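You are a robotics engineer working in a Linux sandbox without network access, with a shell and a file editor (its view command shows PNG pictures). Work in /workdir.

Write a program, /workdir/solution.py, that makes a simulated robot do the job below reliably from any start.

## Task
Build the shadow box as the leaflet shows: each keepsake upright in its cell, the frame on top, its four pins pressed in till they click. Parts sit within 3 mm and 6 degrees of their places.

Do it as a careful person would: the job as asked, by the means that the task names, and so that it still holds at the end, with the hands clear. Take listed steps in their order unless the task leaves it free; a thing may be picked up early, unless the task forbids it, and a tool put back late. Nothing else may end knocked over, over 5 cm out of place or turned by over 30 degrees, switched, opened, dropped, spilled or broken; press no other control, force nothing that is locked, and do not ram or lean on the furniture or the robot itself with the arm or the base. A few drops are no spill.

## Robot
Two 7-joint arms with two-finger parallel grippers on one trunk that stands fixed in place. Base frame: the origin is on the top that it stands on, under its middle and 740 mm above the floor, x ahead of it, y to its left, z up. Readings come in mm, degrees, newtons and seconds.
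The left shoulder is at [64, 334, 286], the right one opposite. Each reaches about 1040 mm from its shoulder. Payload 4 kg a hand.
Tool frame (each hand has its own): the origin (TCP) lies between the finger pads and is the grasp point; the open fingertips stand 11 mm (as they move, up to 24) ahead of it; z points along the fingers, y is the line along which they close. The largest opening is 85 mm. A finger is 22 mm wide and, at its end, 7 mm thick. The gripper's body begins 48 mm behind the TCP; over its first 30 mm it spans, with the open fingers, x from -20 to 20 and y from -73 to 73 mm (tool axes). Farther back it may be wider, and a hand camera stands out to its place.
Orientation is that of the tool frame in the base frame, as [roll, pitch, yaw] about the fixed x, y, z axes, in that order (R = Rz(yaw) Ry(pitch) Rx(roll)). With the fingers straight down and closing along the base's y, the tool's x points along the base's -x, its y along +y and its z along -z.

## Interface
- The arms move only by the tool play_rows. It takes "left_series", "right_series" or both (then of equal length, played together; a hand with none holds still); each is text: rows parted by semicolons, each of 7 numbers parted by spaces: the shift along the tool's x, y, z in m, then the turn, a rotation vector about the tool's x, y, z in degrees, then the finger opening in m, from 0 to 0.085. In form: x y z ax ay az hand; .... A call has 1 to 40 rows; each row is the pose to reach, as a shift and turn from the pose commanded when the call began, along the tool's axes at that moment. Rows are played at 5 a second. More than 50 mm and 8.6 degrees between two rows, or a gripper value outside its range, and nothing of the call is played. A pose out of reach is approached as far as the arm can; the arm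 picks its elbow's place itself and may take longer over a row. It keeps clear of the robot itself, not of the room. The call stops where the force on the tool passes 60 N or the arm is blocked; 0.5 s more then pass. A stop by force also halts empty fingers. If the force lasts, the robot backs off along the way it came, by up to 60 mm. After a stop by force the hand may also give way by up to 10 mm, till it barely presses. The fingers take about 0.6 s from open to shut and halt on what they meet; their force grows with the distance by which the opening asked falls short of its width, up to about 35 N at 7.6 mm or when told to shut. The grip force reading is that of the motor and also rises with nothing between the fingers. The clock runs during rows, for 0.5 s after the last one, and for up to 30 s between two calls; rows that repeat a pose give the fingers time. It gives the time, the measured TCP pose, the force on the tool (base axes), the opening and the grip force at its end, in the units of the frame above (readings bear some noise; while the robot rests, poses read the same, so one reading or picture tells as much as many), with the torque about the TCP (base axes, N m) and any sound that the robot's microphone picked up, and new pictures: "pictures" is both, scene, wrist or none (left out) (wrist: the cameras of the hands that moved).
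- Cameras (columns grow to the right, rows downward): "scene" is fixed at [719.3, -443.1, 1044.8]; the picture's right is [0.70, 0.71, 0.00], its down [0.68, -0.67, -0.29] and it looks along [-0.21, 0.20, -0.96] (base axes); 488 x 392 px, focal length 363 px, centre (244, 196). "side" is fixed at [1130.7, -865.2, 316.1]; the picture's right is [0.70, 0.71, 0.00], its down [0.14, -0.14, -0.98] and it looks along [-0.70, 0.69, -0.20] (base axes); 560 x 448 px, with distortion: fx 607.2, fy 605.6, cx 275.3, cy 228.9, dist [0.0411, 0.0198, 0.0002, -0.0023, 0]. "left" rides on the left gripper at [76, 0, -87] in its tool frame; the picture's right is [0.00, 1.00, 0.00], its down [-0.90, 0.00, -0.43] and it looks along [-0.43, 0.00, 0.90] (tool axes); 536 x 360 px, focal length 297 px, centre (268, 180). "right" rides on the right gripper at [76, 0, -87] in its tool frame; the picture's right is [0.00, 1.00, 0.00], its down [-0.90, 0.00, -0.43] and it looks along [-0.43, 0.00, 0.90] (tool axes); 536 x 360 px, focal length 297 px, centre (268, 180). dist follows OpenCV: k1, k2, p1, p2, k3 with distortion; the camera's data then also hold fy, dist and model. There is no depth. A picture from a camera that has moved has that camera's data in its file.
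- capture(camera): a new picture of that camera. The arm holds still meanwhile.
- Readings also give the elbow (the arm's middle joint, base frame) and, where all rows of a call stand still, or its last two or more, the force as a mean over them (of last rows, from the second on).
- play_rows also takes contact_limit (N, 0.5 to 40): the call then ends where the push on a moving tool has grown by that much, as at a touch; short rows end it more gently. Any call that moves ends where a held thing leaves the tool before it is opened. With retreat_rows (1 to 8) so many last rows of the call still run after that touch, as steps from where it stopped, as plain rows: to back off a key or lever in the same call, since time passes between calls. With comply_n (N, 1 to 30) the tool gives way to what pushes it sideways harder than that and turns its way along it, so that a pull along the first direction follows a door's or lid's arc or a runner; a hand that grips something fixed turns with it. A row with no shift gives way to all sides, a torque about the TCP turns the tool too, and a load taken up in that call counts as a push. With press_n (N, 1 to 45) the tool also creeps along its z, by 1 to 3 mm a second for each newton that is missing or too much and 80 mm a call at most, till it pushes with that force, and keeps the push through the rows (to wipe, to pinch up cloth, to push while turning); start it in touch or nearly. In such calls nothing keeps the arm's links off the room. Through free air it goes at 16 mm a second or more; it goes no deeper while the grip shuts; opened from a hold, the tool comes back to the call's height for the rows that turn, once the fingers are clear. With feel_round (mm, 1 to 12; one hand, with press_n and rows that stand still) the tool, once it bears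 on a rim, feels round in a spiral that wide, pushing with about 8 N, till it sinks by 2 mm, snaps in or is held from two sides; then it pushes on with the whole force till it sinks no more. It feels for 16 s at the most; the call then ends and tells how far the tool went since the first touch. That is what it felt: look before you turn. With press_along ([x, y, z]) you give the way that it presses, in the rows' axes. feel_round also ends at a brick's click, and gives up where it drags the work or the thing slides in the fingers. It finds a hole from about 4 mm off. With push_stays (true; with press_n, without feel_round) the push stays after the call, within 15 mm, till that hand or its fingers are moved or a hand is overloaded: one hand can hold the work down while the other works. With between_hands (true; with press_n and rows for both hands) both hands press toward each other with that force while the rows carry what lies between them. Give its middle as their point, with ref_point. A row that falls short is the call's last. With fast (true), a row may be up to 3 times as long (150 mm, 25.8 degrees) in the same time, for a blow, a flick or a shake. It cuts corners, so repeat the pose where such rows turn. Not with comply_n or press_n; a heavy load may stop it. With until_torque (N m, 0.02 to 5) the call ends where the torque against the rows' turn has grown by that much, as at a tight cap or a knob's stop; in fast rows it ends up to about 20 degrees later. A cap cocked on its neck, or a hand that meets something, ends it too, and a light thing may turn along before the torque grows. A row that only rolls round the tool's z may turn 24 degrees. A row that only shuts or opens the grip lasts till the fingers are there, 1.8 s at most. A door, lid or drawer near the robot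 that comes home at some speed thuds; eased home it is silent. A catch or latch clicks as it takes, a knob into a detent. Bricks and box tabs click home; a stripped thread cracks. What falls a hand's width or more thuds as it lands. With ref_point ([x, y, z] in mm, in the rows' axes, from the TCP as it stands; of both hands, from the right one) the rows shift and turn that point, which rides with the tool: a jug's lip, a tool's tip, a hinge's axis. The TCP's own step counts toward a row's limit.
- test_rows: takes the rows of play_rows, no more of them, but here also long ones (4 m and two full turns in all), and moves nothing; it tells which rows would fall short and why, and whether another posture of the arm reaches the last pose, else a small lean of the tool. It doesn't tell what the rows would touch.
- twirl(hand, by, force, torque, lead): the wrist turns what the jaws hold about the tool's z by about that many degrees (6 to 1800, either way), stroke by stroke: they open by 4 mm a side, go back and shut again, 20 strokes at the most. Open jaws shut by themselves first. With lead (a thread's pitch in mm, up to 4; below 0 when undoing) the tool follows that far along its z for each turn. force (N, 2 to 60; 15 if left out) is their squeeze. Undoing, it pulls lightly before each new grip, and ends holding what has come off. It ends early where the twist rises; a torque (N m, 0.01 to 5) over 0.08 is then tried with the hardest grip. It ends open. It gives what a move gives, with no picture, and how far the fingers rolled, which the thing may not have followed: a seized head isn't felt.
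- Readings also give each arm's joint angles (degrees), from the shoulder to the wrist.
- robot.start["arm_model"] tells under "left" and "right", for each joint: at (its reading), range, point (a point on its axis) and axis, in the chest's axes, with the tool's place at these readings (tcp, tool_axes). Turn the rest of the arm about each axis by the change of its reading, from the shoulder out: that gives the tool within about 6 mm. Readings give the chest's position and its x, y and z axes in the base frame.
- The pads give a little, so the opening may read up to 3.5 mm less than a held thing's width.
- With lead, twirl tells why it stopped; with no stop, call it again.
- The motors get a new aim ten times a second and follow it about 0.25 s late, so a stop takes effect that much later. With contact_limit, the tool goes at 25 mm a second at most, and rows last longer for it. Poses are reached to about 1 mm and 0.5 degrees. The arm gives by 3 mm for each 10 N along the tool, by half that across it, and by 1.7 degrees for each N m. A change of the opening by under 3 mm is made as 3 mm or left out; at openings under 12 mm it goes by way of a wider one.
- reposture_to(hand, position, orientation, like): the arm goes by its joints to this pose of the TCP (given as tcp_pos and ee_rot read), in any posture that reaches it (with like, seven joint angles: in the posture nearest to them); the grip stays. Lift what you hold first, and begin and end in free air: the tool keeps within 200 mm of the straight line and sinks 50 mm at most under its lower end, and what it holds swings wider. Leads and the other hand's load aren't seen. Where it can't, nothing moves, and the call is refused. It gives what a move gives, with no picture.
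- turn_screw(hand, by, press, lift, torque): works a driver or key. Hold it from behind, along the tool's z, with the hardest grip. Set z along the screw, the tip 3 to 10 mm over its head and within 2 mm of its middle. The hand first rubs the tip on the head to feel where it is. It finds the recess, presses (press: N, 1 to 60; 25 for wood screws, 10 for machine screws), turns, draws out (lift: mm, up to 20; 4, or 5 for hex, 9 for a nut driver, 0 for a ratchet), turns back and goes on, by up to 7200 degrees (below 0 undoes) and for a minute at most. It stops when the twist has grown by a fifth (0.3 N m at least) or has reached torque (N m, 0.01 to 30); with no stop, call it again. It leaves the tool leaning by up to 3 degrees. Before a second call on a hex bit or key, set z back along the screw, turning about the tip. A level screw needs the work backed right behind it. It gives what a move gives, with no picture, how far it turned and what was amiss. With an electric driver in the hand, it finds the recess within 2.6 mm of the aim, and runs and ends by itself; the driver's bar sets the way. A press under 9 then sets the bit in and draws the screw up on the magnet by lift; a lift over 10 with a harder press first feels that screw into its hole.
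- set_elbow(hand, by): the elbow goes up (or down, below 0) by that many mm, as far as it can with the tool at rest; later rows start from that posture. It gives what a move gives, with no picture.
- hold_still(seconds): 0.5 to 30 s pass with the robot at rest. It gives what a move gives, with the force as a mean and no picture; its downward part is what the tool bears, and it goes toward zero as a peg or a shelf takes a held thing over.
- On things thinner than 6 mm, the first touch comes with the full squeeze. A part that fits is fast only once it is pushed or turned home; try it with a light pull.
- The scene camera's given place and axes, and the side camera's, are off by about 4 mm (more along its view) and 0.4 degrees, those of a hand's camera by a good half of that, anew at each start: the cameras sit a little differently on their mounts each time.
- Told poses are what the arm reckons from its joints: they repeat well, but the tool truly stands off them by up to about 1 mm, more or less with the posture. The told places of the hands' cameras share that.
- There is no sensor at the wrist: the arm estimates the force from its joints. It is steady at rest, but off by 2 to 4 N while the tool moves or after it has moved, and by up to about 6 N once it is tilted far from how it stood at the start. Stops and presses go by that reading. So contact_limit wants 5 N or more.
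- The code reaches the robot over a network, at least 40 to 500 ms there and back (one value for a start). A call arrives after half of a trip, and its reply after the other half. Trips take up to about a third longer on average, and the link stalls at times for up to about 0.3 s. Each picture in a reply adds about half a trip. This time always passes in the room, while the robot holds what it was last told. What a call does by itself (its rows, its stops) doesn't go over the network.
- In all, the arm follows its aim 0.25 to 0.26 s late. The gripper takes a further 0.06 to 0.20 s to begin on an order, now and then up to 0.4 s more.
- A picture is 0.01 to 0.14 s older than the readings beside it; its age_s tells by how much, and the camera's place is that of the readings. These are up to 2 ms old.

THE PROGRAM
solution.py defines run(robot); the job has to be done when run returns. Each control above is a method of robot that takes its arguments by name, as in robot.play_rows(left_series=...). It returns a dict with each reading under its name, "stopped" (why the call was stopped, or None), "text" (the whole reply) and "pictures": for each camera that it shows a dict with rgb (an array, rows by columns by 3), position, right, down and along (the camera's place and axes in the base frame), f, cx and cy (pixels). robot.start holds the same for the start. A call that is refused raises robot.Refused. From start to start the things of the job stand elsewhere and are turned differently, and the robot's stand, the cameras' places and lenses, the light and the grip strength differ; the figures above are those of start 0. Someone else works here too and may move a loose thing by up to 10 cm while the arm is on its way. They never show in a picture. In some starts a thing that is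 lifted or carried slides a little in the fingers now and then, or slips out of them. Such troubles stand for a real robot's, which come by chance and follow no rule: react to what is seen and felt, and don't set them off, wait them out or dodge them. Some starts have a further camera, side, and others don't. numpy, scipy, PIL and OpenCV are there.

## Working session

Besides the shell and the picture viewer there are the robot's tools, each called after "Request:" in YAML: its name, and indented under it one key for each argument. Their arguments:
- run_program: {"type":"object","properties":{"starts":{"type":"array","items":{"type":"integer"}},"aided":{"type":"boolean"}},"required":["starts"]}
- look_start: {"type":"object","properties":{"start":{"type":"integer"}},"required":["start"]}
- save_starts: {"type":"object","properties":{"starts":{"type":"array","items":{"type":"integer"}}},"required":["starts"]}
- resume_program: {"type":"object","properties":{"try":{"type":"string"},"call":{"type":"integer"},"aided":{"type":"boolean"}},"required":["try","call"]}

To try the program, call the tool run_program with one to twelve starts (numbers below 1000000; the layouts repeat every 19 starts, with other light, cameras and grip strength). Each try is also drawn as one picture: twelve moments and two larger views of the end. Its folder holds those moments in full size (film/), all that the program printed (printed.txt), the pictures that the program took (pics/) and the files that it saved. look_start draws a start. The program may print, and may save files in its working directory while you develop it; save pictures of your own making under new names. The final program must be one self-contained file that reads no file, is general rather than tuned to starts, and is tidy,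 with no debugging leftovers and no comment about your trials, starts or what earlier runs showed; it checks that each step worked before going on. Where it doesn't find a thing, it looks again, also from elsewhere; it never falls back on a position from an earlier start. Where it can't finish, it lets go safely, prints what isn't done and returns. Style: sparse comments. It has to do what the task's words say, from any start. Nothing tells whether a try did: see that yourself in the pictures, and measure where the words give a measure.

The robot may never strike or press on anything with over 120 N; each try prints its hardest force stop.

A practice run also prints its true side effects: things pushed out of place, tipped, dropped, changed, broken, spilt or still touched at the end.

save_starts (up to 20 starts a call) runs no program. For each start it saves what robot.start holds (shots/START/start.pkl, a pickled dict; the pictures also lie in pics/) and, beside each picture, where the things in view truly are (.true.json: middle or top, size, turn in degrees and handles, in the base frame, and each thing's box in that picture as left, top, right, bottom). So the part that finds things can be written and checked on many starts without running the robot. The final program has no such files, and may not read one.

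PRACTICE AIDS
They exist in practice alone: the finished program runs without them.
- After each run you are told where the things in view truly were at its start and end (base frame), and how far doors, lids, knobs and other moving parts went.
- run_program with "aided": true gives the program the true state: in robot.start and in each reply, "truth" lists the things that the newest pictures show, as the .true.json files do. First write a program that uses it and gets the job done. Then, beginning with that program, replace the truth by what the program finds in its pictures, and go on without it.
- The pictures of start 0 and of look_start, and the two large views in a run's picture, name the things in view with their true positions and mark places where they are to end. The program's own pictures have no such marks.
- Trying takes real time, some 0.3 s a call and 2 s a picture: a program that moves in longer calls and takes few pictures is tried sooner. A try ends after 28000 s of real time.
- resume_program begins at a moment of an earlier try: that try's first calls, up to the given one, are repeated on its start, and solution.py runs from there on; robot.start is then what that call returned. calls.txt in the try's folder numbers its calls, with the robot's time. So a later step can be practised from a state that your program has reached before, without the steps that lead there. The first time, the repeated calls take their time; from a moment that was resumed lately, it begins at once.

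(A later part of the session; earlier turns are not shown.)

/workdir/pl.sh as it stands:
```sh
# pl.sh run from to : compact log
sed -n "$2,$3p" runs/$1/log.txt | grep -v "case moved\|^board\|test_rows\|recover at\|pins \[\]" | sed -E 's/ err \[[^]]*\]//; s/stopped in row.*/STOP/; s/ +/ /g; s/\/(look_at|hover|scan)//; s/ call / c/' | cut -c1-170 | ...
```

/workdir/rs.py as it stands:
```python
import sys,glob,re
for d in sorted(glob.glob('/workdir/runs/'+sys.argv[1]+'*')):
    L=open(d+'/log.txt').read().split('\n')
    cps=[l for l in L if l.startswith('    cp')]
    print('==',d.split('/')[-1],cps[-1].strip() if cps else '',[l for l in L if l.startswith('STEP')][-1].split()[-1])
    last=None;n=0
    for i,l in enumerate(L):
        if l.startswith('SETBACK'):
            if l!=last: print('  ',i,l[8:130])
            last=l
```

Request:
run_program:
  starts: [84,85,86,87,88,89,90,91,92,93,94,95]

```text
start 84: the program ran to its end; ended at 1246 s after 661 calls; force stops 0; side effects: none; picture: runs/085_start84/film.png
truly, at the start (base frame, mm): keepsake case middle [502.0, -207.0, 18.0], turned 0.0 degrees; lighthouse tile middle [248.0, -205.0, 19.0], turned -3.0 degrees; star tile middle [333.0, -128.0, 17.0], turned 0.0 degrees; boat tile middle [156.0, -320.0, 17.0], turned -69.0 degrees; compass tile middle [127.0, -122.0, 17.0], turned -111.0 degrees; heart tile middle [340.0, -316.0, 18.0], turned -57.0 degrees; bottle tile middle [248.0, -128.0, 18.0], turned -2.0 degrees; house tile middle [248.0, -282.0, 18.0], turned 1.0 degrees; photo tile middle [333.0, -205.0, 17.0], turned -3.0 degrees; spool tile middle [137.0, -237.0, 20.0], turned 154.0 degrees; long divider middle [737.0, -330.0, 17.0], turned 1.0 degrees; short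 divider middle [736.0, -264.0, 17.0], turned 1.0 degrees; long divider middle [737.0, -297.0, 17.0], turned 1.0 degrees; short divider middle [735.0, -231.0, 17.0], turned 1.0 degrees; glazed frame middle [733.0, -121.0, 20.0], turned 1.0 degrees; corner pin middle [195.0, -157.0, 15.0], turned -56.0 degrees
truly, at the end (base frame, mm): keepsake case middle [500.0, -203.0, 18.0], turned 0.0 degrees; lighthouse tile middle [441.0, -153.0, 17.0], turned 0.0 degrees; star tile middle [499.0, -152.0, 15.0], turned 1.0 degrees; boat tile middle [558.0, -153.0, 16.0], turned 0.0 degrees; compass tile middle [441.0, -203.0, 15.0], turned -1.0 degrees; heart tile middle [500.0, -202.0, 16.0], turned 0.0 degrees; bottle tile middle [558.0, -203.0, 16.0], turned 0.0 degrees; house tile middle [442.0, -254.0, 16.0], turned 0.0 degrees; photo tile middle [500.0, -253.0, 15.0], turned 0.0 degrees; spool tile middle [558.0, -253.0, 18.0], turned 0.0 degrees; long divider middle [500.0, -228.0, 19.0], turned 0.0 degrees; short divider middle [529.0, -203.0, 19.0], turned 90.0 degrees; long divider middle [499.0, -178.0, 19.0], turned 0.0 degrees; short divider middle [470.0, -203.0, 19.0], turned 90.0 degrees; glazed frame middle [500.0, -203.0, 41.0], turned 0.0 degrees; corner pin middle [592.0, -122.0, 44.0], turned -128.0 degrees
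The shadow box is built.

start 85: the program ran to its end; ended at 1224 s after 627 calls; force stops 0; side effects: none; picture: runs/085_start85/film.png
truly, at the start (base frame, mm): keepsake case middle [495.0, -182.0, 18.0], turned 0.0 degrees; lighthouse tile middle [248.0, -205.0, 19.0], turned -3.0 degrees; star tile middle [333.0, -128.0, 17.0], turned 0.0 degrees; boat tile middle [163.0, -282.0, 18.0], turned 3.0 degrees; compass tile middle [109.0, -102.0, 14.0], turned 163.0 degrees; heart tile middle [333.0, -282.0, 18.0], turned 2.0 degrees; bottle tile middle [248.0, -128.0, 18.0], turned -2.0 degrees; house tile middle [238.0, -310.0, 18.0], turned -111.0 degrees; photo tile middle [333.0, -205.0, 17.0], turned -3.0 degrees; spool tile middle [137.0, -215.0, 20.0], turned 173.0 degrees; long divider middle [755.0, -319.0, 17.0], turned 2.0 degrees; short divider middle [753.0, -253.0, 17.0], turned 2.0 degrees; long divider middle [754.0, -286.0, 17.0], turned 2.0 degrees; short divider middle [752.0, -220.0, 17.0], turned 2.0 degrees; glazed frame middle [748.0, -109.0, 20.0], turned 2.0 degrees; corner pin middle [186.0, -108.0, 15.0], turned 176.0 degrees
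truly, at the end (base frame, mm): keepsake case middle [498.0, -184.0, 18.0], turned 0.0 degrees; lighthouse tile middle [439.0, -132.0, 17.0], turned -1.0 degrees; star tile middle [498.0, -133.0, 15.0], turned 0.0 degrees; boat tile middle [557.0, -133.0, 16.0], turned -1.0 degrees; compass tile middle [439.0, -185.0, 15.0], turned 0.0 degrees; heart tile middle [498.0, -185.0, 16.0], turned 1.0 degrees; bottle tile middle [556.0, -184.0, 16.0], turned -1.0 degrees; house tile middle [439.0, -235.0, 16.0], turned 1.0 degrees; photo tile middle [497.0, -234.0, 15.0], turned 0.0 degrees; spool tile middle [555.0, -234.0, 18.0], turned 0.0 degrees; long divider middle [497.0, -210.0, 19.0], turned 0.0 degrees; short divider middle [527.0, -184.0, 19.0], turned 90.0 degrees; long divider middle [498.0, -159.0, 19.0], turned 0.0 degrees; short divider middle [468.0, -184.0, 19.0], turned 90.0 degrees; glazed frame middle [498.0, -184.0, 41.0], turned -1.0 degrees; corner pin middle [591.0, -103.0, 44.0], turned -35.0 degrees
The shadow box is built.

start 86: the program ran to its end; ended at 1191 s after 712 calls; force stops 0; side effects: none; picture: runs/085_start86/film.png
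truly, at the start (base frame, mm): keepsake case middle [558.0, -199.0, 18.0], turned 2.0 degrees; lighthouse tile middle [298.0, -205.0, 19.0], turned -3.0 degrees; star tile middle [408.0, -109.0, 17.0], turned 2.0 degrees; boat tile middle [170.0, -310.0, 17.0], turned -41.0 degrees; compass tile middle [177.0, -126.0, 17.0], turned 118.0 degrees; heart tile middle [383.0, -258.0, 18.0], turned 116.0 degrees; bottle tile middle [166.0, -25.0, 16.0], turned -22.0 degrees; house tile middle [292.0, -307.0, 18.0], turned 106.0 degrees; photo tile middle [405.0, -173.0, 17.0], turned 176.0 degrees; spool tile middle [283.0, -128.0, 20.0], turned -137.0 degrees; long divider middle [796.0, -339.0, 17.0], turned 0.0 degrees; short divider middle [796.0, -273.0, 17.0], turned 0.0 degrees; long divider middle [796.0, -306.0, 17.0], turned 0.0 degrees; short divider middle [796.0, -240.0, 17.0], turned 0.0 degrees; glazed frame middle [796.0, -129.0, 20.0], turned 0.0 degrees; corner pin middle [225.0, -191.0, 15.0], turned 56.0 degrees
truly, at the end (base frame, mm): keepsake case middle [569.0, -180.0, 18.0], turned 2.0 degrees; lighthouse tile middle [508.0, -130.0, 17.0], turned 3.0 degrees; star tile middle [567.0, -129.0, 15.0], turned 3.0 degrees; boat tile middle [626.0, -126.0, 16.0], turned 3.0 degrees; compass tile middle [511.0, -182.0, 15.0], turned 1.0 degrees; heart tile middle [569.0, -179.0, 16.0], turned 2.0 degrees; bottle tile middle [627.0, -177.0, 16.0], turned 3.0 degrees; house tile middle [513.0, -232.0, 16.0], turned 2.0 degrees; photo tile middle [571.0, -231.0, 15.0], turned 1.0 degrees; spool tile middle [630.0, -228.0, 18.0], turned -177.0 degrees; long divider middle [570.0, -205.0, 19.0], turned 3.0 degrees; short divider middle [598.0, -178.0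, 19.0], turned -88.0 degrees; long divider middle [568.0, -154.0, 19.0], turned 2.0 degrees; short divider middle [540.0, -181.0, 19.0], turned -88.0 degrees; glazed frame middle [569.0, -180.0, 41.0], turned 2.0 degrees; corner pin middle [665.0, -257.0, 44.0], turned -134.0 degrees
the photo: it slipped out of the fingers
the spool: it is no longer where it was
the spool: it is no longer where it was
the frame: it slipped out of the fingers
The shadow box is built.

start 87: the program ran to its end; ended at 1537 s after 836 calls; force stops 0; side effects: none; picture: runs/085_start87/film.png
truly, at the start (base frame, mm): keepsake case middle [505.0, -208.0, 18.0], turned 100.0 degrees; lighthouse tile middle [248.0, -205.0, 19.0], turned -3.0 degrees; star tile middle [333.0, -128.0, 17.0], turned 0.0 degrees; boat tile middle [163.0, -282.0, 18.0], turned 3.0 degrees; compass tile middle [112.0, -105.0, 15.0], turned 57.0 degrees; heart tile middle [333.0, -282.0, 18.0], turned 2.0 degrees; bottle tile middle [248.0, -128.0, 18.0], turned -2.0 degrees; house tile middle [248.0, -282.0, 18.0], turned 1.0 degrees; photo tile middle [333.0, -205.0, 17.0], turned -3.0 degrees; spool tile middle [163.0, -205.0, 20.0], turned 0.0 degrees; long divider middle [739.0, -339.0, 17.0], turned -2.0 degrees; short divider middle [742.0, -273.0, 17.0], turned -2.0 degrees; long divider middle [741.0, -306.0, 17.0], turned -2.0 degrees; short divider middle [744.0, -240.0, 17.0], turned -2.0 degrees; glazed frame middle [748.0, -129.0, 20.0], turned -2.0 degrees; corner pin middle [119.0, -52.0, 9.0], turned 153.0 degrees
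truly, at the end (base frame, mm): keepsake case middle [512.0, -193.0, 18.0], turned 100.0 degrees; lighthouse tile middle [472.0, -259.0, 17.0], turned 100.0 degrees; star tile middle [462.0, -201.0, 15.0], turned 101.0 degrees; boat tile middle [451.0, -144.0, 16.0], turned 101.0 degrees; compass tile middle [522.0, -250.0, 15.0], turned 100.0 degrees; heart tile middle [511.0, -194.0, 16.0], turned 101.0 degrees; bottle tile middle [501.0, -135.0, 16.0], turned 100.0 degrees; house tile middle [572.0, -241.0, 16.0], turned 101.0 degrees; photo tile middle [561.0, -184.0, 15.0], turned 100.0 degrees; spool tile middle [551.0, -126.0, 18.0], turned 99.0 degrees; long divider middle [537.0, -188.0, 19.0], turned -80.0 degrees; short divider middle [507.0, -164.0, 19.0], turned 11.0 degrees; long divider middle [487.0, -197.0, 19.0], turned -80.0 degrees; short divider middle [517.0, -222.0, 19.0], turned -170.0 degrees; glazed frame middle [512.0, -192.0, 41.0], turned -79.0 degrees; corner pin middle [608.0, -269.0, 44.0], turned -112.0 degrees
the lighthouse: it was not gripped
the compass: it is no longer where it was
the compass: it is no longer where it was
The shadow box is built.

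start 88: the program ran to its end; ended at 1786 s after 845 calls; force stops 0; side effects: none; picture: runs/085_start88/film.png
truly, at the start (base frame, mm): keepsake case middle [505.0, -192.0, 18.0], turned 0.0 degrees; lighthouse tile middle [248.0, -205.0, 19.0], turned -3.0 degrees; star tile middle [439.0, -56.0, 9.0], turned -87.0 degrees; boat tile middle [163.0, -282.0, 18.0], turned 3.0 degrees; compass tile middle [163.0, -128.0, 17.0], turned -1.0 degrees; heart tile middle [345.0, -307.0, 18.0], turned 80.0 degrees; bottle tile middle [236.0, 45.0, 10.0], turned 83.0 degrees; house tile middle [248.0, -282.0, 18.0], turned 1.0 degrees; photo tile middle [351.0, -174.0, 17.0], turned 128.0 degrees; spool tile middle [163.0, -205.0, 20.0], turned 0.0 degrees; long divider middle [746.0, -339.0, 17.0], turned 0.0 degrees; short divider middle [746.0, -273.0, 17.0], turned 0.0 degrees; long divider middle [746.0, -306.0, 17.0], turned 0.0 degrees; short divider middle [746.0, -240.0, 17.0], turned 0.0 degrees; glazed frame middle [752.0, -101.0, 20.0], turned -14.0 degrees; corner pin middle [123.0, -63.0, 10.0], turned -178.0 degrees
truly, at the end (base frame, mm): keepsake case middle [518.0, -166.0, 18.0], turned 2.0 degrees; lighthouse tile middle [458.0, -117.0, 17.0], turned 2.0 degrees; star tile middle [517.0, -116.0, 15.0], turned 2.0 degrees; boat tile middle [576.0, -114.0, 16.0], turned 1.0 degrees; compass tile middle [460.0, -168.0, 15.0], turned 3.0 degrees; heart tile middle [518.0, -166.0, 16.0], turned 1.0 degrees; bottle tile middle [577.0, -165.0, 16.0], turned 1.0 degrees; house tile middle [462.0, -218.0, 16.0], turned 2.0 degrees; photo tile middle [520.0, -216.0, 15.0], turned 1.0 degrees; spool tile middle [579.0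, -215.0, 18.0], turned 1.0 degrees; long divider middle [519.0, -191.0, 19.0], turned 2.0 degrees; short divider middle [548.0, -165.0, 19.0], turned 92.0 degrees; long divider middle [518.0, -141.0, 19.0], turned 2.0 degrees; short divider middle [489.0, -167.0, 19.0], turned 92.0 degrees; glazed frame middle [519.0, -166.0, 41.0], turned 2.0 degrees; corner pin middle [423.0, -88.0, 44.0], turned -23.0 degrees
a short divider: it does not go into its grooves
a pin: it slipped out of the fingers
The shadow box is built.

start 89: the program ran to its end; ended at 1394 s after 713 calls; force stops 0; side effects: none; picture: runs/085_start89/film.png
truly, at the start (base frame, mm): keepsake case middle [497.0, -186.0, 18.0], turned -4.0 degrees; lighthouse tile middle [248.0, -205.0, 19.0], turned -3.0 degrees; star tile middle [333.0, -128.0, 17.0], turned 0.0 degrees; boat tile middle [155.0, -295.0, 18.0], turned 30.0 degrees; compass tile middle [105.0, -78.0, 14.0], turned 24.0 degrees; heart tile middle [333.0, -282.0, 18.0], turned 2.0 degrees; bottle tile middle [209.0, 47.0, 10.0], turned -91.0 degrees; house tile middle [248.0, -282.0, 18.0], turned 1.0 degrees; photo tile middle [333.0, -205.0, 17.0], turned -3.0 degrees; spool tile middle [163.0, -205.0, 20.0], turned 0.0 degrees; long divider middle [752.0, -331.0, 17.0], turned 3.0 degrees; short divider middle [749.0, -265.0, 17.0], turned 3.0 degrees; long divider middle [750.0, -298.0, 17.0], turned 3.0 degrees; short divider middle [747.0, -232.0, 17.0], turned 3.0 degrees; glazed frame middle [741.0, -121.0, 20.0], turned 3.0 degrees; corner pin middle [168.0, -84.0, 15.0], turned -102.0 degrees
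truly, at the end (base frame, mm): keepsake case middle [505.0, -169.0, 18.0], turned -4.0 degrees; lighthouse tile middle [450.0, -113.0, 17.0], turned -4.0 degrees; star tile middle [509.0, -117.0, 15.0], turned -4.0 degrees; boat tile middle [567.0, -123.0, 16.0], turned -4.0 degrees; compass tile middle [447.0, -163.0, 15.0], turned -4.0 degrees; heart tile middle [504.0, -168.0, 16.0], turned -5.0 degrees; bottle tile middle [563.0, -172.0, 16.0], turned -5.0 degrees; house tile middle [443.0, -214.0, 16.0], turned -5.0 degrees; photo tile middle [500.0, -218.0, 15.0], turned -4.0 degrees; spool tile middle [559.0, -224.0, 18.0], turned -4.0 degrees; long divider middle [503.0, -194.0, 19.0], turned -4.0 degrees; short divider middle [534.0, -171.0, 19.0], turned 86.0 degrees; long divider middle [507.0, -143.0, 19.0], turned -4.0 degrees; short divider middle [475.0, -166.0, 19.0], turned 86.0 degrees; glazed frame middle [505.0, -169.0, 41.0], turned -4.0 degrees; corner pin middle [603.0, -95.0, 44.0], turned -52.0 degrees
the lighthouse: it is no longer where it was
The shadow box is built.

start 90: the program ran to its end; ended at 1300 s after 686 calls; force stops 0; side effects: none; picture: runs/085_start90/film.png
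truly, at the start (base frame, mm): keepsake case middle [518.0, -219.0, 18.0], turned 90.0 degrees; lighthouse tile middle [248.0, -205.0, 19.0], turned -3.0 degrees; star tile middle [333.0, -128.0, 17.0], turned 0.0 degrees; boat tile middle [163.0, -282.0, 18.0], turned 3.0 degrees; compass tile middle [227.0, -131.0, 17.0], turned -49.0 degrees; heart tile middle [333.0, -282.0, 18.0], turned 2.0 degrees; bottle tile middle [170.0, 28.0, 10.0], turned 102.0 degrees; house tile middle [248.0, -282.0, 18.0], turned 1.0 degrees; photo tile middle [333.0, -205.0, 17.0], turned -3.0 degrees; spool tile middle [118.0, -198.0, 19.0], turned -154.0 degrees; long divider middle [748.0, -326.0, 17.0], turned 0.0 degrees; short divider middle [748.0, -260.0, 17.0], turned 0.0 degrees; long divider middle [748.0, -293.0, 17.0], turned 0.0 degrees; short divider middle [748.0, -227.0, 17.0], turned 0.0 degrees; glazed frame middle [745.0, -91.0, 20.0], turned 7.0 degrees; corner pin middle [173.0, -52.0, 27.0], turned -90.0 degrees
truly, at the end (base frame, mm): keepsake case middle [519.0, -218.0, 18.0], turned 89.0 degrees; lighthouse tile middle [468.0, -275.0, 17.0], turned 89.0 degrees; star tile middle [469.0, -216.0, 15.0], turned 89.0 degrees; boat tile middle [470.0, -158.0, 16.0], turned 89.0 degrees; compass tile middle [518.0, -277.0, 15.0], turned 89.0 degrees; heart tile middle [518.0, -217.0, 16.0], turned 89.0 degrees; bottle tile middle [520.0, -159.0, 16.0], turned 89.0 degrees; house tile middle [569.0, -277.0, 16.0], turned 89.0 degrees; photo tile middle [570.0, -219.0, 15.0], turned 89.0 degrees; spool tile middle [571.0, -160.0, 18.0], turned 87.0 degrees; long divider middle [545.0, -218.0, 19.0], turned -91.0 degrees; short divider middle [520.0,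 -189.0, 19.0], turned -1.0 degrees; long divider middle [494.0, -217.0, 19.0], turned -91.0 degrees; short divider middle [519.0, -247.0, 19.0], turned -1.0 degrees; glazed frame middle [520.0, -218.0, 41.0], turned 89.0 degrees; corner pin middle [437.0, -309.0, 44.0], turned 17.0 degrees
the photo: it slipped out of the fingers
the spool: something is in the way of the fingers
The shadow box is built.

start 91: the program ran to its end; ended at 1188 s after 649 calls; force stops 0; side effects: none; picture: runs/085_start91/film.png
truly, at the start (base frame, mm): keepsake case middle [505.0, -192.0, 18.0], turned 0.0 degrees; lighthouse tile middle [248.0, -205.0, 19.0], turned -3.0 degrees; star tile middle [441.0, -56.0, 9.0], turned -45.0 degrees; boat tile middle [163.0, -282.0, 18.0], turned 3.0 degrees; compass tile middle [163.0, -128.0, 17.0], turned -1.0 degrees; heart tile middle [355.0, -320.0, 17.0], turned -25.0 degrees; bottle tile middle [226.0, 29.0, 10.0], turned 173.0 degrees; house tile middle [248.0, -282.0, 18.0], turned 1.0 degrees; photo tile middle [328.0, -169.0, 17.0], turned -53.0 degrees; spool tile middle [163.0, -205.0, 20.0], turned 0.0 degrees; long divider middle [735.0, -314.0, 17.0], turned -4.0 degrees; short divider middle [740.0, -248.0, 17.0], turned -4.0 degrees; long divider middle [737.0, -281.0, 17.0], turned -4.0 degrees; short divider middle [742.0, -215.0, 17.0], turned -4.0 degrees; glazed frame middle [749.0, -105.0, 20.0], turned -4.0 degrees; corner pin middle [221.0, -74.0, 14.0], turned -121.0 degrees
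truly, at the end (base frame, mm): keepsake case middle [520.0, -180.0, 18.0], turned 1.0 degrees; lighthouse tile middle [460.0, -130.0, 17.0], turned 1.0 degrees; star tile middle [519.0, -129.0, 15.0], turned 2.0 degrees; boat tile middle [578.0, -129.0, 16.0], turned 1.0 degrees; compass tile middle [461.0, -181.0, 15.0], turned 1.0 degrees; heart tile middle [519.0, -179.0, 16.0], turned 0.0 degrees; bottle tile middle [578.0, -179.0, 16.0], turned 1.0 degrees; house tile middle [462.0, -230.0, 16.0], turned 1.0 degrees; photo tile middle [520.0, -230.0, 15.0], turned 1.0 degrees; spool tile middle [579.0, -229.0, 18.0], turned 1.0 degrees; long divider middle [520.0, -205.0, 19.0], turned 1.0 degrees; short divider middle [549.0, -179.0, 19.0], turned -89.0 degrees; long divider middle [519.0, -154.0, 19.0], turned 1.0 degrees; short divider middle [491.0, -180.0, 19.0], turned -89.0 degrees; glazed frame middle [520.0, -180.0, 41.0], turned 1.0 degrees; corner pin middle [426.0, -100.0, 44.0], turned -23.0 degrees
The shadow box is built.

start 92: the program ran to its end; ended at 1196 s after 701 calls; force stops 0; side effects: none; picture: runs/085_start92/film.png
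truly, at the start (base frame, mm): keepsake case middle [563.0, -182.0, 18.0], turned -2.0 degrees; lighthouse tile middle [298.0, -205.0, 19.0], turned -3.0 degrees; star tile middle [402.0, -76.0, 19.0], turned 19.0 degrees; boat tile middle [192.0, -304.0, 18.0], turned -64.0 degrees; compass tile middle [266.0, -115.0, 17.0], turned -31.0 degrees; heart tile middle [383.0, -282.0, 18.0], turned 2.0 degrees; bottle tile middle [310.0, 5.0, 10.0], turned -103.0 degrees; house tile middle [310.0, -307.0, 18.0], turned 93.0 degrees; photo tile middle [407.0, -205.0, 17.0], turned -176.0 degrees; spool tile middle [213.0, -205.0, 20.0], turned 0.0 degrees; long divider middle [792.0, -318.0, 17.0], turned 0.0 degrees; short divider middle [792.0, -252.0, 17.0], turned 0.0 degrees; long divider middle [792.0, -285.0, 17.0], turned 0.0 degrees; short divider middle [792.0, -219.0, 17.0], turned 0.0 degrees; glazed frame middle [793.0, -108.0, 20.0], turned 0.0 degrees; corner pin middle [168.0, -72.0, 9.0], turned 176.0 degrees
truly, at the end (base frame, mm): keepsake case middle [562.0, -173.0, 18.0], turned 0.0 degrees; lighthouse tile middle [504.0, -122.0, 17.0], turned -1.0 degrees; star tile middle [563.0, -122.0, 15.0], turned 0.0 degrees; boat tile middle [621.0, -123.0, 16.0], turned -1.0 degrees; compass tile middle [504.0, -172.0, 15.0], turned 1.0 degrees; heart tile middle [562.0, -172.0, 16.0], turned -1.0 degrees; bottle tile middle [621.0, -173.0, 16.0], turned -1.0 degrees; house tile middle [503.0, -222.0, 16.0], turned 0.0 degrees; photo tile middle [562.0, -223.0, 15.0], turned -1.0 degrees; spool tile middle [621.0, -225.0, 18.0], turned 179.0 degrees; long divider middle [562.0, -198.0, 19.0], turned 0.0 degrees; short divider middle [591.0, -173.0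, 19.0], turned 90.0 degrees; long divider middle [562.0, -147.0, 19.0], turned 0.0 degrees; short divider middle [533.0, -172.0, 19.0], turned 90.0 degrees; glazed frame middle [562.0, -173.0, 41.0], turned 0.0 degrees; corner pin middle [654.0, -255.0, 44.0], turned -165.0 degrees
the star: it slipped out of the fingers
The shadow box is built.

start 93: the program ran to its end; ended at 646 s after 349 calls; force stops 0; side effects: none; picture: runs/085_start93/film.png
truly, at the start (base frame, mm): keepsake case middle [505.0, -192.0, 18.0], turned 0.0 degrees; lighthouse tile middle [253.0, -196.0, 19.0], turned -2.0 degrees; star tile middle [337.0, -118.0, 17.0], turned 1.0 degrees; boat tile middle [179.0, -303.0, 18.0], turned -32.0 degrees; compass tile middle [167.0, -120.0, 17.0], turned 0.0 degrees; heart tile middle [363.0, -261.0, 18.0], turned 90.0 degrees; bottle tile middle [252.0, -119.0, 18.0], turned -1.0 degrees; house tile middle [254.0, -273.0, 18.0], turned 2.0 degrees; photo tile middle [338.0, -195.0, 17.0], turned -2.0 degrees; spool tile middle [108.0, -211.0, 17.0], turned 157.0 degrees; long divider middle [746.0, -339.0, 17.0], turned 0.0 degrees; short divider middle [746.0, -273.0, 17.0], turned 0.0 degrees; long divider middle [746.0, -306.0, 17.0], turned 0.0 degrees; short divider middle [746.0, -240.0, 17.0], turned 0.0 degrees; glazed frame middle [742.0, -107.0, 20.0], turned -22.0 degrees; corner pin middle [197.0, -68.0, 14.0], turned -136.0 degrees
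truly, at the end (base frame, mm): keepsake case middle [507.0, -194.0, 18.0], turned -1.0 degrees; lighthouse tile middle [253.0, -196.0, 19.0], turned -2.0 degrees; star tile middle [337.0, -118.0, 17.0], turned 1.0 degrees; boat tile middle [179.0, -303.0, 18.0], turned -32.0 degrees; compass tile middle [167.0, -120.0, 17.0], turned 0.0 degrees; heart tile middle [363.0, -261.0, 18.0], turned 90.0 degrees; bottle tile middle [252.0, -119.0, 18.0], turned -1.0 degrees; house tile middle [254.0, -273.0, 18.0], turned 2.0 degrees; photo tile middle [338.0, -195.0, 17.0], turned -2.0 degrees; spool tile middle [108.0, -211.0, 17.0], turned 157.0 degrees; long divider middle [507.0, -169.0, 19.0], turned -1.0 degrees; short divider middle [746.0, -274.0, 17.0], turned 0.0 degrees; long divider middle [745.0, -325.0, 14.0], turned 0.0 degrees; short divider middle [746.0, -241.0, 17.0], turned 0.0 degrees; glazed frame middle [742.0, -108.0, 20.0], turned -22.0 degrees; corner pin middle [197.0, -68.0, 14.0], turned -136.0 degrees
a long divider: it does not go into its grooves
a long divider: it does not go into its grooves
a long divider: it is not to be seen
a long divider: it is not to be seen
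a long divider: it is not to be seen
a long divider: it is not to be seen
a long divider: it is not to be seen
a long divider: it is not to be seen
a long divider: it is not to be seen
a long divider: it is not to be seen
Not done: a long divider, a short divider, a short divider, the lighthouse, the star, the boat, the compass, the heart, the bottle, the house, the photo, the spool, the frame, a pin, a pin, a pin, a pin

start 94: the program ran to its end; ended at 1354 s after 714 calls; force stops 0; side effects: none; picture: runs/085_start94/film.png
truly, at the start (base frame, mm): keepsake case middle [502.0, -246.0, 18.0], turned 102.0 degrees; lighthouse tile middle [259.0, -202.0, 19.0], turned -108.0 degrees; star tile middle [475.0, -59.0, 9.0], turned 137.0 degrees; boat tile middle [178.0, -317.0, 18.0], turned 176.0 degrees; compass tile middle [156.0, -105.0, 17.0], turned -71.0 degrees; heart tile middle [333.0, -282.0, 18.0], turned 2.0 degrees; bottle tile middle [296.0, -98.0, 18.0], turned 8.0 degrees; house tile middle [248.0, -282.0, 18.0], turned 1.0 degrees; photo tile middle [337.0, -168.0, 17.0], turned -87.0 degrees; spool tile middle [173.0, -215.0, 20.0], turned 112.0 degrees; long divider middle [748.0, -346.0, 17.0], turned 2.0 degrees; short divider middle [745.0, -280.0, 17.0], turned 2.0 degrees; long divider middle [747.0, -313.0, 17.0], turned 2.0 degrees; short divider middle [744.0, -247.0, 17.0], turned 2.0 degrees; glazed frame middle [740.0, -136.0, 20.0], turned 2.0 degrees; corner pin middle [211.0, -79.0, 15.0], turned -180.0 degrees
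truly, at the end (base frame, mm): keepsake case middle [484.0, -245.0, 18.0], turned 102.0 degrees; lighthouse tile middle [446.0, -313.0, 17.0], turned 102.0 degrees; star tile middle [435.0, -256.0, 15.0], turned 103.0 degrees; boat tile middle [423.0, -199.0, 16.0], turned 102.0 degrees; compass tile middle [498.0, -302.0, 15.0], turned 102.0 degrees; heart tile middle [484.0, -245.0, 16.0], turned 103.0 degrees; bottle tile middle [472.0, -188.0, 16.0], turned 102.0 degrees; house tile middle [547.0, -291.0, 16.0], turned 102.0 degrees; photo tile middle [534.0, -234.0, 15.0], turned 102.0 degrees; spool tile middle [521.0, -177.0, 18.0], turned -78.0 degrees; long divider middle [459.0, -250.0, 19.0], turned -78.0 degrees; short divider middle [478.0, -216.0, 19.0], turned -167.0 degrees; long divider middle [509.0, -239.0, 19.0], turned -78.0 degrees; short divider middle [490.0, -274.0, 19.0], turned 12.0 degrees; glazed frame middle [484.0, -245.0, 41.0], turned -78.0 degrees; corner pin middle [385.0, -171.0, 44.0], turned -6.0 degrees
a pin: something is in the way of the fingers
The shadow box is built.

start 95: the program ran to its end; ended at 1273 s after 669 calls; force stops 0; side effects: none; picture: runs/085_start95/film.png
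truly, at the start (base frame, mm): keepsake case middle [508.0, -192.0, 18.0], turned 0.0 degrees; lighthouse tile middle [239.0, -167.0, 19.0], turned -72.0 degrees; star tile middle [349.0, -108.0, 17.0], turned -5.0 degrees; boat tile middle [150.0, -320.0, 17.0], turned 105.0 degrees; compass tile middle [163.0, -128.0, 17.0], turned -1.0 degrees; heart tile middle [333.0, -282.0, 18.0], turned 2.0 degrees; bottle tile middle [196.0, 47.0, 10.0], turned -98.0 degrees; house tile middle [242.0, -296.0, 18.0], turned -141.0 degrees; photo tile middle [333.0, -205.0, 17.0], turned -3.0 degrees; spool tile middle [130.0, -228.0, 20.0], turned -99.0 degrees; long divider middle [746.0, -340.0, 17.0], turned 0.0 degrees; short divider middle [746.0, -274.0, 17.0], turned 0.0 degrees; long divider middle [746.0, -307.0, 17.0], turned 0.0 degrees; short divider middle [746.0, -241.0, 17.0], turned 0.0 degrees; glazed frame middle [737.0, -95.0, 20.0], turned -7.0 degrees; corner pin middle [142.0, -74.0, 15.0], turned 168.0 degrees
truly, at the end (base frame, mm): keepsake case middle [503.0, -182.0, 18.0], turned 1.0 degrees; lighthouse tile middle [444.0, -133.0, 17.0], turned 1.0 degrees; star tile middle [502.0, -131.0, 15.0], turned 2.0 degrees; boat tile middle [560.0, -130.0, 16.0], turned 1.0 degrees; compass tile middle [445.0, -183.0, 15.0], turned 2.0 degrees; heart tile middle [503.0, -181.0, 16.0], turned 1.0 degrees; bottle tile middle [561.0, -180.0, 16.0], turned 1.0 degrees; house tile middle [446.0, -233.0, 16.0], turned 1.0 degrees; photo tile middle [504.0, -232.0, 15.0], turned 3.0 degrees; spool tile middle [563.0, -231.0, 18.0], turned 0.0 degrees; long divider middle [504.0, -207.0, 19.0], turned 1.0 degrees; short divider middle [532.0, -181.0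, 19.0], turned -89.0 degrees; long divider middle [503.0, -156.0, 19.0], turned 1.0 degrees; short divider middle [474.0, -182.0, 19.0], turned -89.0 degrees; glazed frame middle [503.0, -182.0, 41.0], turned 1.0 degrees; corner pin middle [594.0, -98.0, 45.0], turned -64.0 degrees
the lighthouse: it slipped out of the fingers
The shadow box is built.
```

```bash
cd /workdir; python3 rs.py 085 | cut -c1-90; ./pl.sh 085_start93 28 170 | cut -c1-150
```

```text
== 085_start84 cp 0 call 659 1095.80
== 085_start85 cp 0 call 625 1133.70
== 085_start86 cp 0 call 710 1080.90
   254 the photo it slipped out of the fingers 
   290 the spool it is no longer where it was 
   341 the frame it slipped out of the fingers 
== 085_start87 cp 0 call 834 1401.30
   107 the lighthouse it was not gripped 
   183 the compass it is no longer where it was 
== 085_start88 cp 0 call 843 1571.20
   160 a short divider it does not go into its grooves 
   461 a pin it slipped out of the fingers 
== 085_start89 cp 0 call 711 1208.10
   104 the lighthouse it is no longer where it was 
== 085_start90 cp 0 call 685 1152.50
   239 the photo it slipped out of the fingers 
   277 the spool something is in the way of the fingers 
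== 085_start91 cp 0 call 647 1108.20
== 085_start92 cp 0 call 699 1054.60
   135 the star it slipped out of the fingers 
== 085_start93 cp 17 call 235 611.40
   90 a long divider it does not go into its grooves 
   182 a long divider it is not to be seen 
== 085_start94 cp 0 call 712 1213.30
   404 a pin something is in the way of the fingers 
== 085_start95 cp 0 call 667 1139.50
   104 the lighthouse it slipped out of the fingers 
rack [ 748. -290. 22.]
 cp 18 c45
STEP a long divider 81.60
 #14 find_divider r c47dividers [(157, array([ 746.6, -274.2, 30. , 0.4, 0. ])), (181, array([ 746.9, -307.5, 29.9, 0.4, 0.1])), (181, array([ 747.3, 
 #15 fit_divider r c50 seen [-0.41 0.59 -0. 0.01 0. 0.09] 0.45 34.13
 gripped at [ 754.1 -307.1 41.1] F [ 0. -2.9 1. ] w 2.80 
 #16 square_up r c57 on wall -1.2 at [ 513. -112. 72.5] F [ 0.6 -0.8 2.5] w 2.80 STOP
 rocked -1.6 at [ 513.9 -111.3 72.1] F [-0.7 -2.1 4.9] w 2.80 
 eased -1.6 at [ 513.9 -111.2 72.1] F [ 0.9 -1.8 2.7] w 2.80 
 #17 fit_divider r c63 in hand [-9.67 0.67 -0.01 0.09 0. -0.14] 0.86 25.00 2.80
 entered at [ 523.1 -166.6 70.4] F [-0.1 -0.8 5.6] w 2.80 
 #18 square_up r c68 on wall -0.2 at [ 522.5 -112.5 71.9] F [ 0.8 -0.4 1.6] w 2.80 STOP
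 rocked -0.8 at [ 524. -112.1 71.5] F [-0.3 -1.9 6.5] w 2.80 
 eased -0.8 at [ 524.1 -112.2 71.5] F [ 0.8 -1.7 2.5] w 2.80 
 #19 fit_divider r c74 in hand [-5.81 0.08 -0.01 0.08 0. -0.07] 0.81 22.75 2.80
 entered at [ 528.6 -168.7 70.2] F [-0.2 0.4 6.2] w 2.80 
 #20 square_up r c79 on wall -0.1 at [ 528.9 -112.4 71.4] F [ 0.4 -0.3 0.6] w 2.80 STOP
 rocked -0.7 at [ 529.8 -112.5 71.2] F [ 0.2 -0.8 4.7] w 2.80 
 eased -0.8 at [ 529.8 -112.7 71.1] F [ 0.8 -0.9 2.2] w 2.80 
 #21 fit_divider r c85 in hand [-6.51 0.14 -0.01 0.07 0. -0.03] 0.75 18.00 2.80
 entered at [ 533.7 -167.9 70. ] F [ 0. -0.3 5.2] w 2.80 
 #22 square_up r c90 on wall -0.1 at [ 536. -113.2 71. ] F [ 1.7 -1.8 0.7] w 2.80 STOP
 rocked -0.8 at [ 536.9 -112.7 70.8] F [-0.8 -2.2 7.2] w 2.80 
 eased -0.7 at [ 537.1 -112.7 70.9] F [-1.2 -2.1 3.7] w 2.80 
 #23 fit_divider r c96 in hand [-0.22 0.16 -0.01 0.08 0. -0.07] 0.68 17.00 2.80
 entered at [ 533.7 -169.1 69.8] F [-0.6 -1.1 6.3] w 2.80 
 #24 square_up r c101 on wall -0.9 at [ 535.8 -113.2 70.2] F [ 1.3 -0.7 1.2] w 2.80 STOP
 rocked -1.1 at [ 536.8 -113.2 70.3] F [ 0.3 -1.9 7.5] w 2.80 
 eased -1.4 at [ 536.8 -113.2 70.1] F [ 0.5 -0.7 3.9] w 2.80 
 #25 fit_divider r c107 in hand [-0.51 0.18 -0.01 0.07 0. -0.1 ] 0.67 16.00 2.80
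 entered at [ 534.3 -167.7 69.3] F [-0.1 -1.1 5.6] w 2.80 
 #26 square_up r c112 on wall -0.3 at [ 536.1 -113.6 69.9] F [-0.3 -0.7 1.1] w 2.80 STOP
 rocked -0.9 at [ 537. -112.6 69.7] F [ 0.1 -2.4 6. ] w 2.80 
 eased -0.9 at [ 537.3 -112.5 69.7] F [ 0.4 -2.1 2.1] w 2.80 
 #27 fit_divider r c118 in hand [-6.51 0.22 -0. 0.06 0. -0.12] 0.67 14.00 2.80
 entered at [ 540.6 -169.2 69. ] F [-0.2 -1.6 6.4] w 2.80 
SETBACK a long divider it does not go into its grooves 
STEP a long divider 212.70
 #28 find_divider r c128dividers [(157, array([ 746.5, -275. , 29.9, 0.4, 0.2])), (181, array([ 746.9, -341.4, 29.9, 0.4, 0.1]))]
 #29 fit_divider r c131 seen [-0.38 0.49 -0. 0.03 0.01 0.26] 0.71 53.75
 gripped at [ 754.2 -339.9 42.2] F [2.4 0.7 2.9] w 3.20 
 #30 square_up r c138 on wall 0.3 at [ 514.4 -112. 74. ] F [-0.1 -1.1 1.8] w 2.80 STOP
 rocked -0.9 at [ 514.7 -111.6 72.9] F [ 0.6 -1. 6.2] w 2.80 
 eased -0.9 at [ 514.7 -111.5 72.9] F [ 0.8 -1.2 2.5] w 2.80 
 #31 fit_divider r c144 in hand [-2.51 0.64 -0. 0.11 0. -0.12] 0.85 27.90 2.80
 entered at [ 513.6 -166.7 70.4] F [ 1.8 -0.5 2.7] w 2.80 
 down 16.1 at [ 513.2 -167.2 58.9] F [ 1.9 -0.2 -0.6] w 2.80 STOP
 #32 square_up r c151 on wall -0.6 at [ 516.6 -113.2 72.4] F [ 0.2 -1. 2.4] w 2.80 STOP
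 rocked -1.5 at [ 517.2 -112.8 71.5] F [ 0.9 -1. 7.1] w 2.80 
 eased -1.5 at [ 517.1 -112.6 71.5] F [ 0.9 -0.5 2.6] w 2.80 
 #33 fit_divider r c157 in hand [-0.18 0.18 -0.01 0.1 0. -0.07] 0.75 24.90 2.80
 entered at [ 515.3 -170.2 68.4] F [ 1.5 -0.9 4.1] w 2.80 
 down 20.1 at [ 514.8 -169.8 61.6] F [ 0.8 -0.7 1.1] w 2.80 STOP
 #34 square_up r c164 on wall 2.9 at [ 516.7 -114.4 74.5] F [ 1.1 0. -0.8] w 2.80 STOP
 rocked 1.1 at [ 517.3 -114. 72.7] F [ 3.1 -0.1 2.5] w 2.80 
 eased 1.0 at [ 517.1 -114.1 72.7] F [ 3.1 -0.2 0.3] w 2.80 
 #35 fit_divider r c170 in hand [-12.85 0.24 -0. 0.07 0. -0.19] 0.77 20.71 2.80
 entered at [ 528.1 -167.7 71.3] F [-0.1 0. 2.6] w 2.80 
 #36 square_up r c175 on wall -2.0 at [ 531.3 -114.7 71. ] F [ 1.6 -1.1 2.5] w 2.80 STOP
 rocked -2.9 at [ 531.1 -113.3 70. ] F [-2. -1.9 7.6] w 2.80 
 eased -3.0 at [ 531. -113.1 70. ] F [ 0.1 -2. 1.7] w 2.80 
 #37 fit_divider r c181 in hand [-7.03 0.1 -0.01 0.07 0. -0.09] 0.71 17.00 2.80
 entered at [ 534.9 -170.8 68.8] F [-1.3 -1. 4.7] w 2.80 
 #38 square_up r c186 on wall -0.2 at [ 538.1 -115.4 69.8] F [ 0. -0.5 -0.2] w 2.80 STOP
 rocked -0.7 at [ 538.7 -114.5 69.8] F [ 0.3 -1.2 6.5] w 2.80 
 eased -1.1 at [ 538.9 -114.4 69.6] F [-1. -1.5 2.4] w 2.80 
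 #39 fit_divider r c192 in hand [-15.69 0.03 -0. 0.06 0. -0.17] 0.78 14.00 2.80
 entered at [ 550.8 -169.8 68.7] F [ 0.7 -1.3 5.4] w 2.80 
 #40 square_up r c197 on wall -0.5 at [ 553.8 -115.7 69.3] F [ 0.2 -2.5 1.3] w 2.80 STOP
 rocked -0.6 at [ 555.2 -115.1 69.6] F [ 0.7 -1.8 8.2] w 2.80 
 eased -0.9 at [ 555.3 -115.1 69.5] F [ 1. -0.5 2.8] w 2.80 
 #41 fit_divider r c203 in hand [-0.08 0.29 -0. 0.06 0. -0.06] 0.67 12.00 2.80
 entered at [ 550.2 -171.4 68.6] F [-1.1 0. 6.6] w 2.80 
SETBACK a long divider it does not go into its grooves 
STEP a long divider 352.40
 #42 find_divider r c213dividers [(157, array([ 746.6, -275.1, 30. , 0.5, 0.1])), (181, array([ 746.7, -341.3, 29.9, 0.6, 0.2]))]
 #43 fit_divider r c216 seen [-0.16 0.1 -0. 0.01 0. -0.01] 0.65 49.30
 gripped at [ 754.1 -340.3 42.1] F [2. 0.6 3.1] w 3.20 
 #44 square_up r c223 on wall 2.3 at [ 516.4 -113.6 75.9] F [1.5 0.8 2.9] w 2.80 STOP
 rocked 1.5 at [ 517.5 -113.1 75.3] F [2.3 0. 6. ] w 2.80 
 eased 1.4 at [ 517.5 -113.3 75.2] F [ 1.7 -0.7 5.7] w 2.80 
 #45 fit_divider r c229 in hand [-2.18 0.7 -0.01 0.1 0. -0.1 ] 0.79 25.94 2.80
```

```bash
cd /workdir; rm -f v/a.png; python3 t8.py 3 085_start93:17,19,21,31,33,35; cat t8.py; sed -n 1,135p src/d_parts.py
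```

```text
from lib import *
import sys
ims=[]
for a in sys.argv[2:]:
    r,ks=a.split(':'); vs=load(r)
    ims+=[show(vs[int(k)],s=1) for k in ks.split(',')]
mont(ims,'v/a.png',int(sys.argv[1]))


# ---------------------------------------------------------------- the kit

RIM = 36.
FLOOR = 6.
HOLES = rectangle(186, 162)
GROOVE_X, GROOVE_Y = 29.5, 25.5
LONG, SHORT, RACK_TOP = 181, 157, 30.
BENCH = (40, 960, -460, 160)
WALL = 32.
BOARD_TOP, BAR_TOP = 8., 31.
CELLS = [shift(x, y, FLOOR + 2.5 - RIM) for y in (51, 0, -51) for x in (-59, 0, 59)]
GLARE = np.float32([0, 25, 55])[:, None, None]
SHADE = np.float32([0.33, 0.31, 0.275])
Grasp = namedtuple("Grasp", "pose width cost")


class Part:
    """The tone falls across the outline, going outward; blocks hide what lies behind them.

    Between the fingers, the pose may be off by about give, or as far as one of the slides.
    """
    contrast, blocks, give, slides = 14., [], None, []

    def edge(self, deep, inner, outer):
        return self.tone(inner) - self.tone(outer)

    def in_hand(self, view, held):
        def centred(fit):
            return abs((inv(view.tool) @ fit.pose @ inv(held))[1, 3]) < 4

        fit = Fit(self, [view], view.tool @ held, self.give)
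        if not centred(fit):
            fit = Fit(self, [view], view.tool @ held, np.divide(self.give, 4), (3, 2, 2))
        for slide in self.slides if fit.share < 0.75 else ():
            other = Fit(self, [view], view.tool @ slide @ held, self.give)
            fit = other if other.count > 1.15 * fit.count and centred(other) else fit
        return fit


class Painted(Part):
    contrast, colour, probes = 10., None, []

    def tone(self, rgb):
        return 60 * alike(rgb, self.colour, 1.3)

    def edge(self, deep, inner, outer):
        return norm(inner - outer, axis=-1) * np.minimum(1, 1.5 * alike(deep, self.colour, 1.5))

    def likeness(self, views, T):
        """How well the part's colours lie where this pose puts them, with or without glare on them."""
        scores = []
        for view, (paint, points) in product(views, self.probes):
            colours, seen = view.colours(apply(T, points))
            if seen.mean() > 0.3:
                scores.append(alike(colours[seen], np.add(paint, GLARE), 1.5).mean(1))
        return np.mean(scores, 0).max() if scores else 0.


class Case(Part):
    """Origin in the middle of the rim's top."""
    rim = np.vstack([edges_of(rectangle(198, 174), 0, 4, 1, 3), edges_of(rectangle(174, 150), 0, 4, -1, 3)])
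    holes = np.vstack([edges_of(disc(2.25, x, y, 12), 0, 9, -1) for x, y in HOLES])
    colour, floor = (198, 163, 110), (160, 133, 93)

    def outline(self, eye, reach):
        rim = self.rim[~facing(self.rim, eye) | (eye[2] > 1e3)]
        return np.vstack([rim, self.holes]) if reach < 4 else rim

    def tone(self, rgb):
        return rgb @ np.float32([1, 0, -0.35])

    def balance(self, views, T):
        """Factors on red, green and blue that give the rim its true colour."""
        points = apply(T, edges_of(rectangle(189, 165), 0, 4, 1, 12)[:, :3])
        colours = np.vstack([colours[seen] for colours, seen in (view.colours(points) for view in views)])
        return np.float32(self.colour / np.median(colours, 0))


class Divider(Part):
    """Origin in the middle of the top edge; shows is how much of its height can be seen."""
    give = [3, .7, .1, .1, .05, .4]

    def __init__(self, length, shows=26.):
        self.bodies = [np.vstack([prism(rectangle(length, 3), -shows, -2.5), lifted(rectangle(length - 5, 3), 0)])]

    def outline(self, eye, reach):
        return silhouette(self.bodies[0], eye, 4)

    def tone(self, rgb):
        return -np.minimum(rgb[..., 1], 120)

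    def in_hand(self, view, held):
        fits = [Fit(self, [view], view.tool @ held @ shift(x), self.give) for x in (0, -6, 6, -12, 12)]
        return max(fits, key=lambda f: f.count * f.share)


class Rack(Part):
    """The four dividers as they come, side by side."""
    tone = Divider.tone

    def outline(self, eye, reach):
        return np.vstack([edges_of(rectangle(150, 7, 0, y), 0, 4) for y in (-49.5, -16.5, 16.5, 49.5)])


def standing_dividers(view, box):
    """Length and pose of each divider whose face shows in a slanted view."""
    strip, found, lines = Divider(140, 18), [], []
    for guess in search(strip, [view], box, RACK_TOP, 1.5, range(-90, 90, 2), 40):
        if any(abs(between(T, guess)[1]) < 7 and apart(T, guess) < 100 for T in lines):
            continue
        lines.append(guess)
        fit = max((Fit(strip, [view], guess @ shift(y=y), [1, 10, .1, .1, .1, 3]) for y in (-6, 0, 6)),
                  key=lambda f: f.count)
        s = np.arange(-160, 160, 0.5)
        green = sample(view.rgb[..., 1], view.project(apply(fit.pose, np.c_[s, 0 * s, 0 * s - 5]))[None])[0]
        dark = np.uint8(green < np.median(green[np.abs(s) < 60]) + 25)
        runs = label(cv2.morphologyEx(dark[None], cv2.MORPH_CLOSE, np.ones((1, 21)))[0])[0]
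        span = s[(runs == runs[len(s) // 2]) & (runs > 0)]
        for length in (LONG, SHORT):
            if fit.share > 0.6 and abs(len(span) / 2 - length) < 8:
                whole = Fit(Divider(length, 18), [view], fit.pose @ shift(span.mean()), [3, 2, .1, .1, .1, 1], (4, 2, 2))
                if whole.share > 0.7 and all(apart(whole.pose, T) > 10 for _, T in found):
                    found.append((length, whole.pose))
    return found


class Tile(Painted):
    """Origin in the middle of the plate's top, y toward the top of the keepsake.

    Each hold gives the way the jaws close (0 along x, 90 along y), the grip's middle in x and y,
    the keepsake's width there and the fingertips' height over the plate. The first is the firmest.
    Squeeze is how far under that width the jaws are sent; it is small for brittle keepsakes.
    """
```

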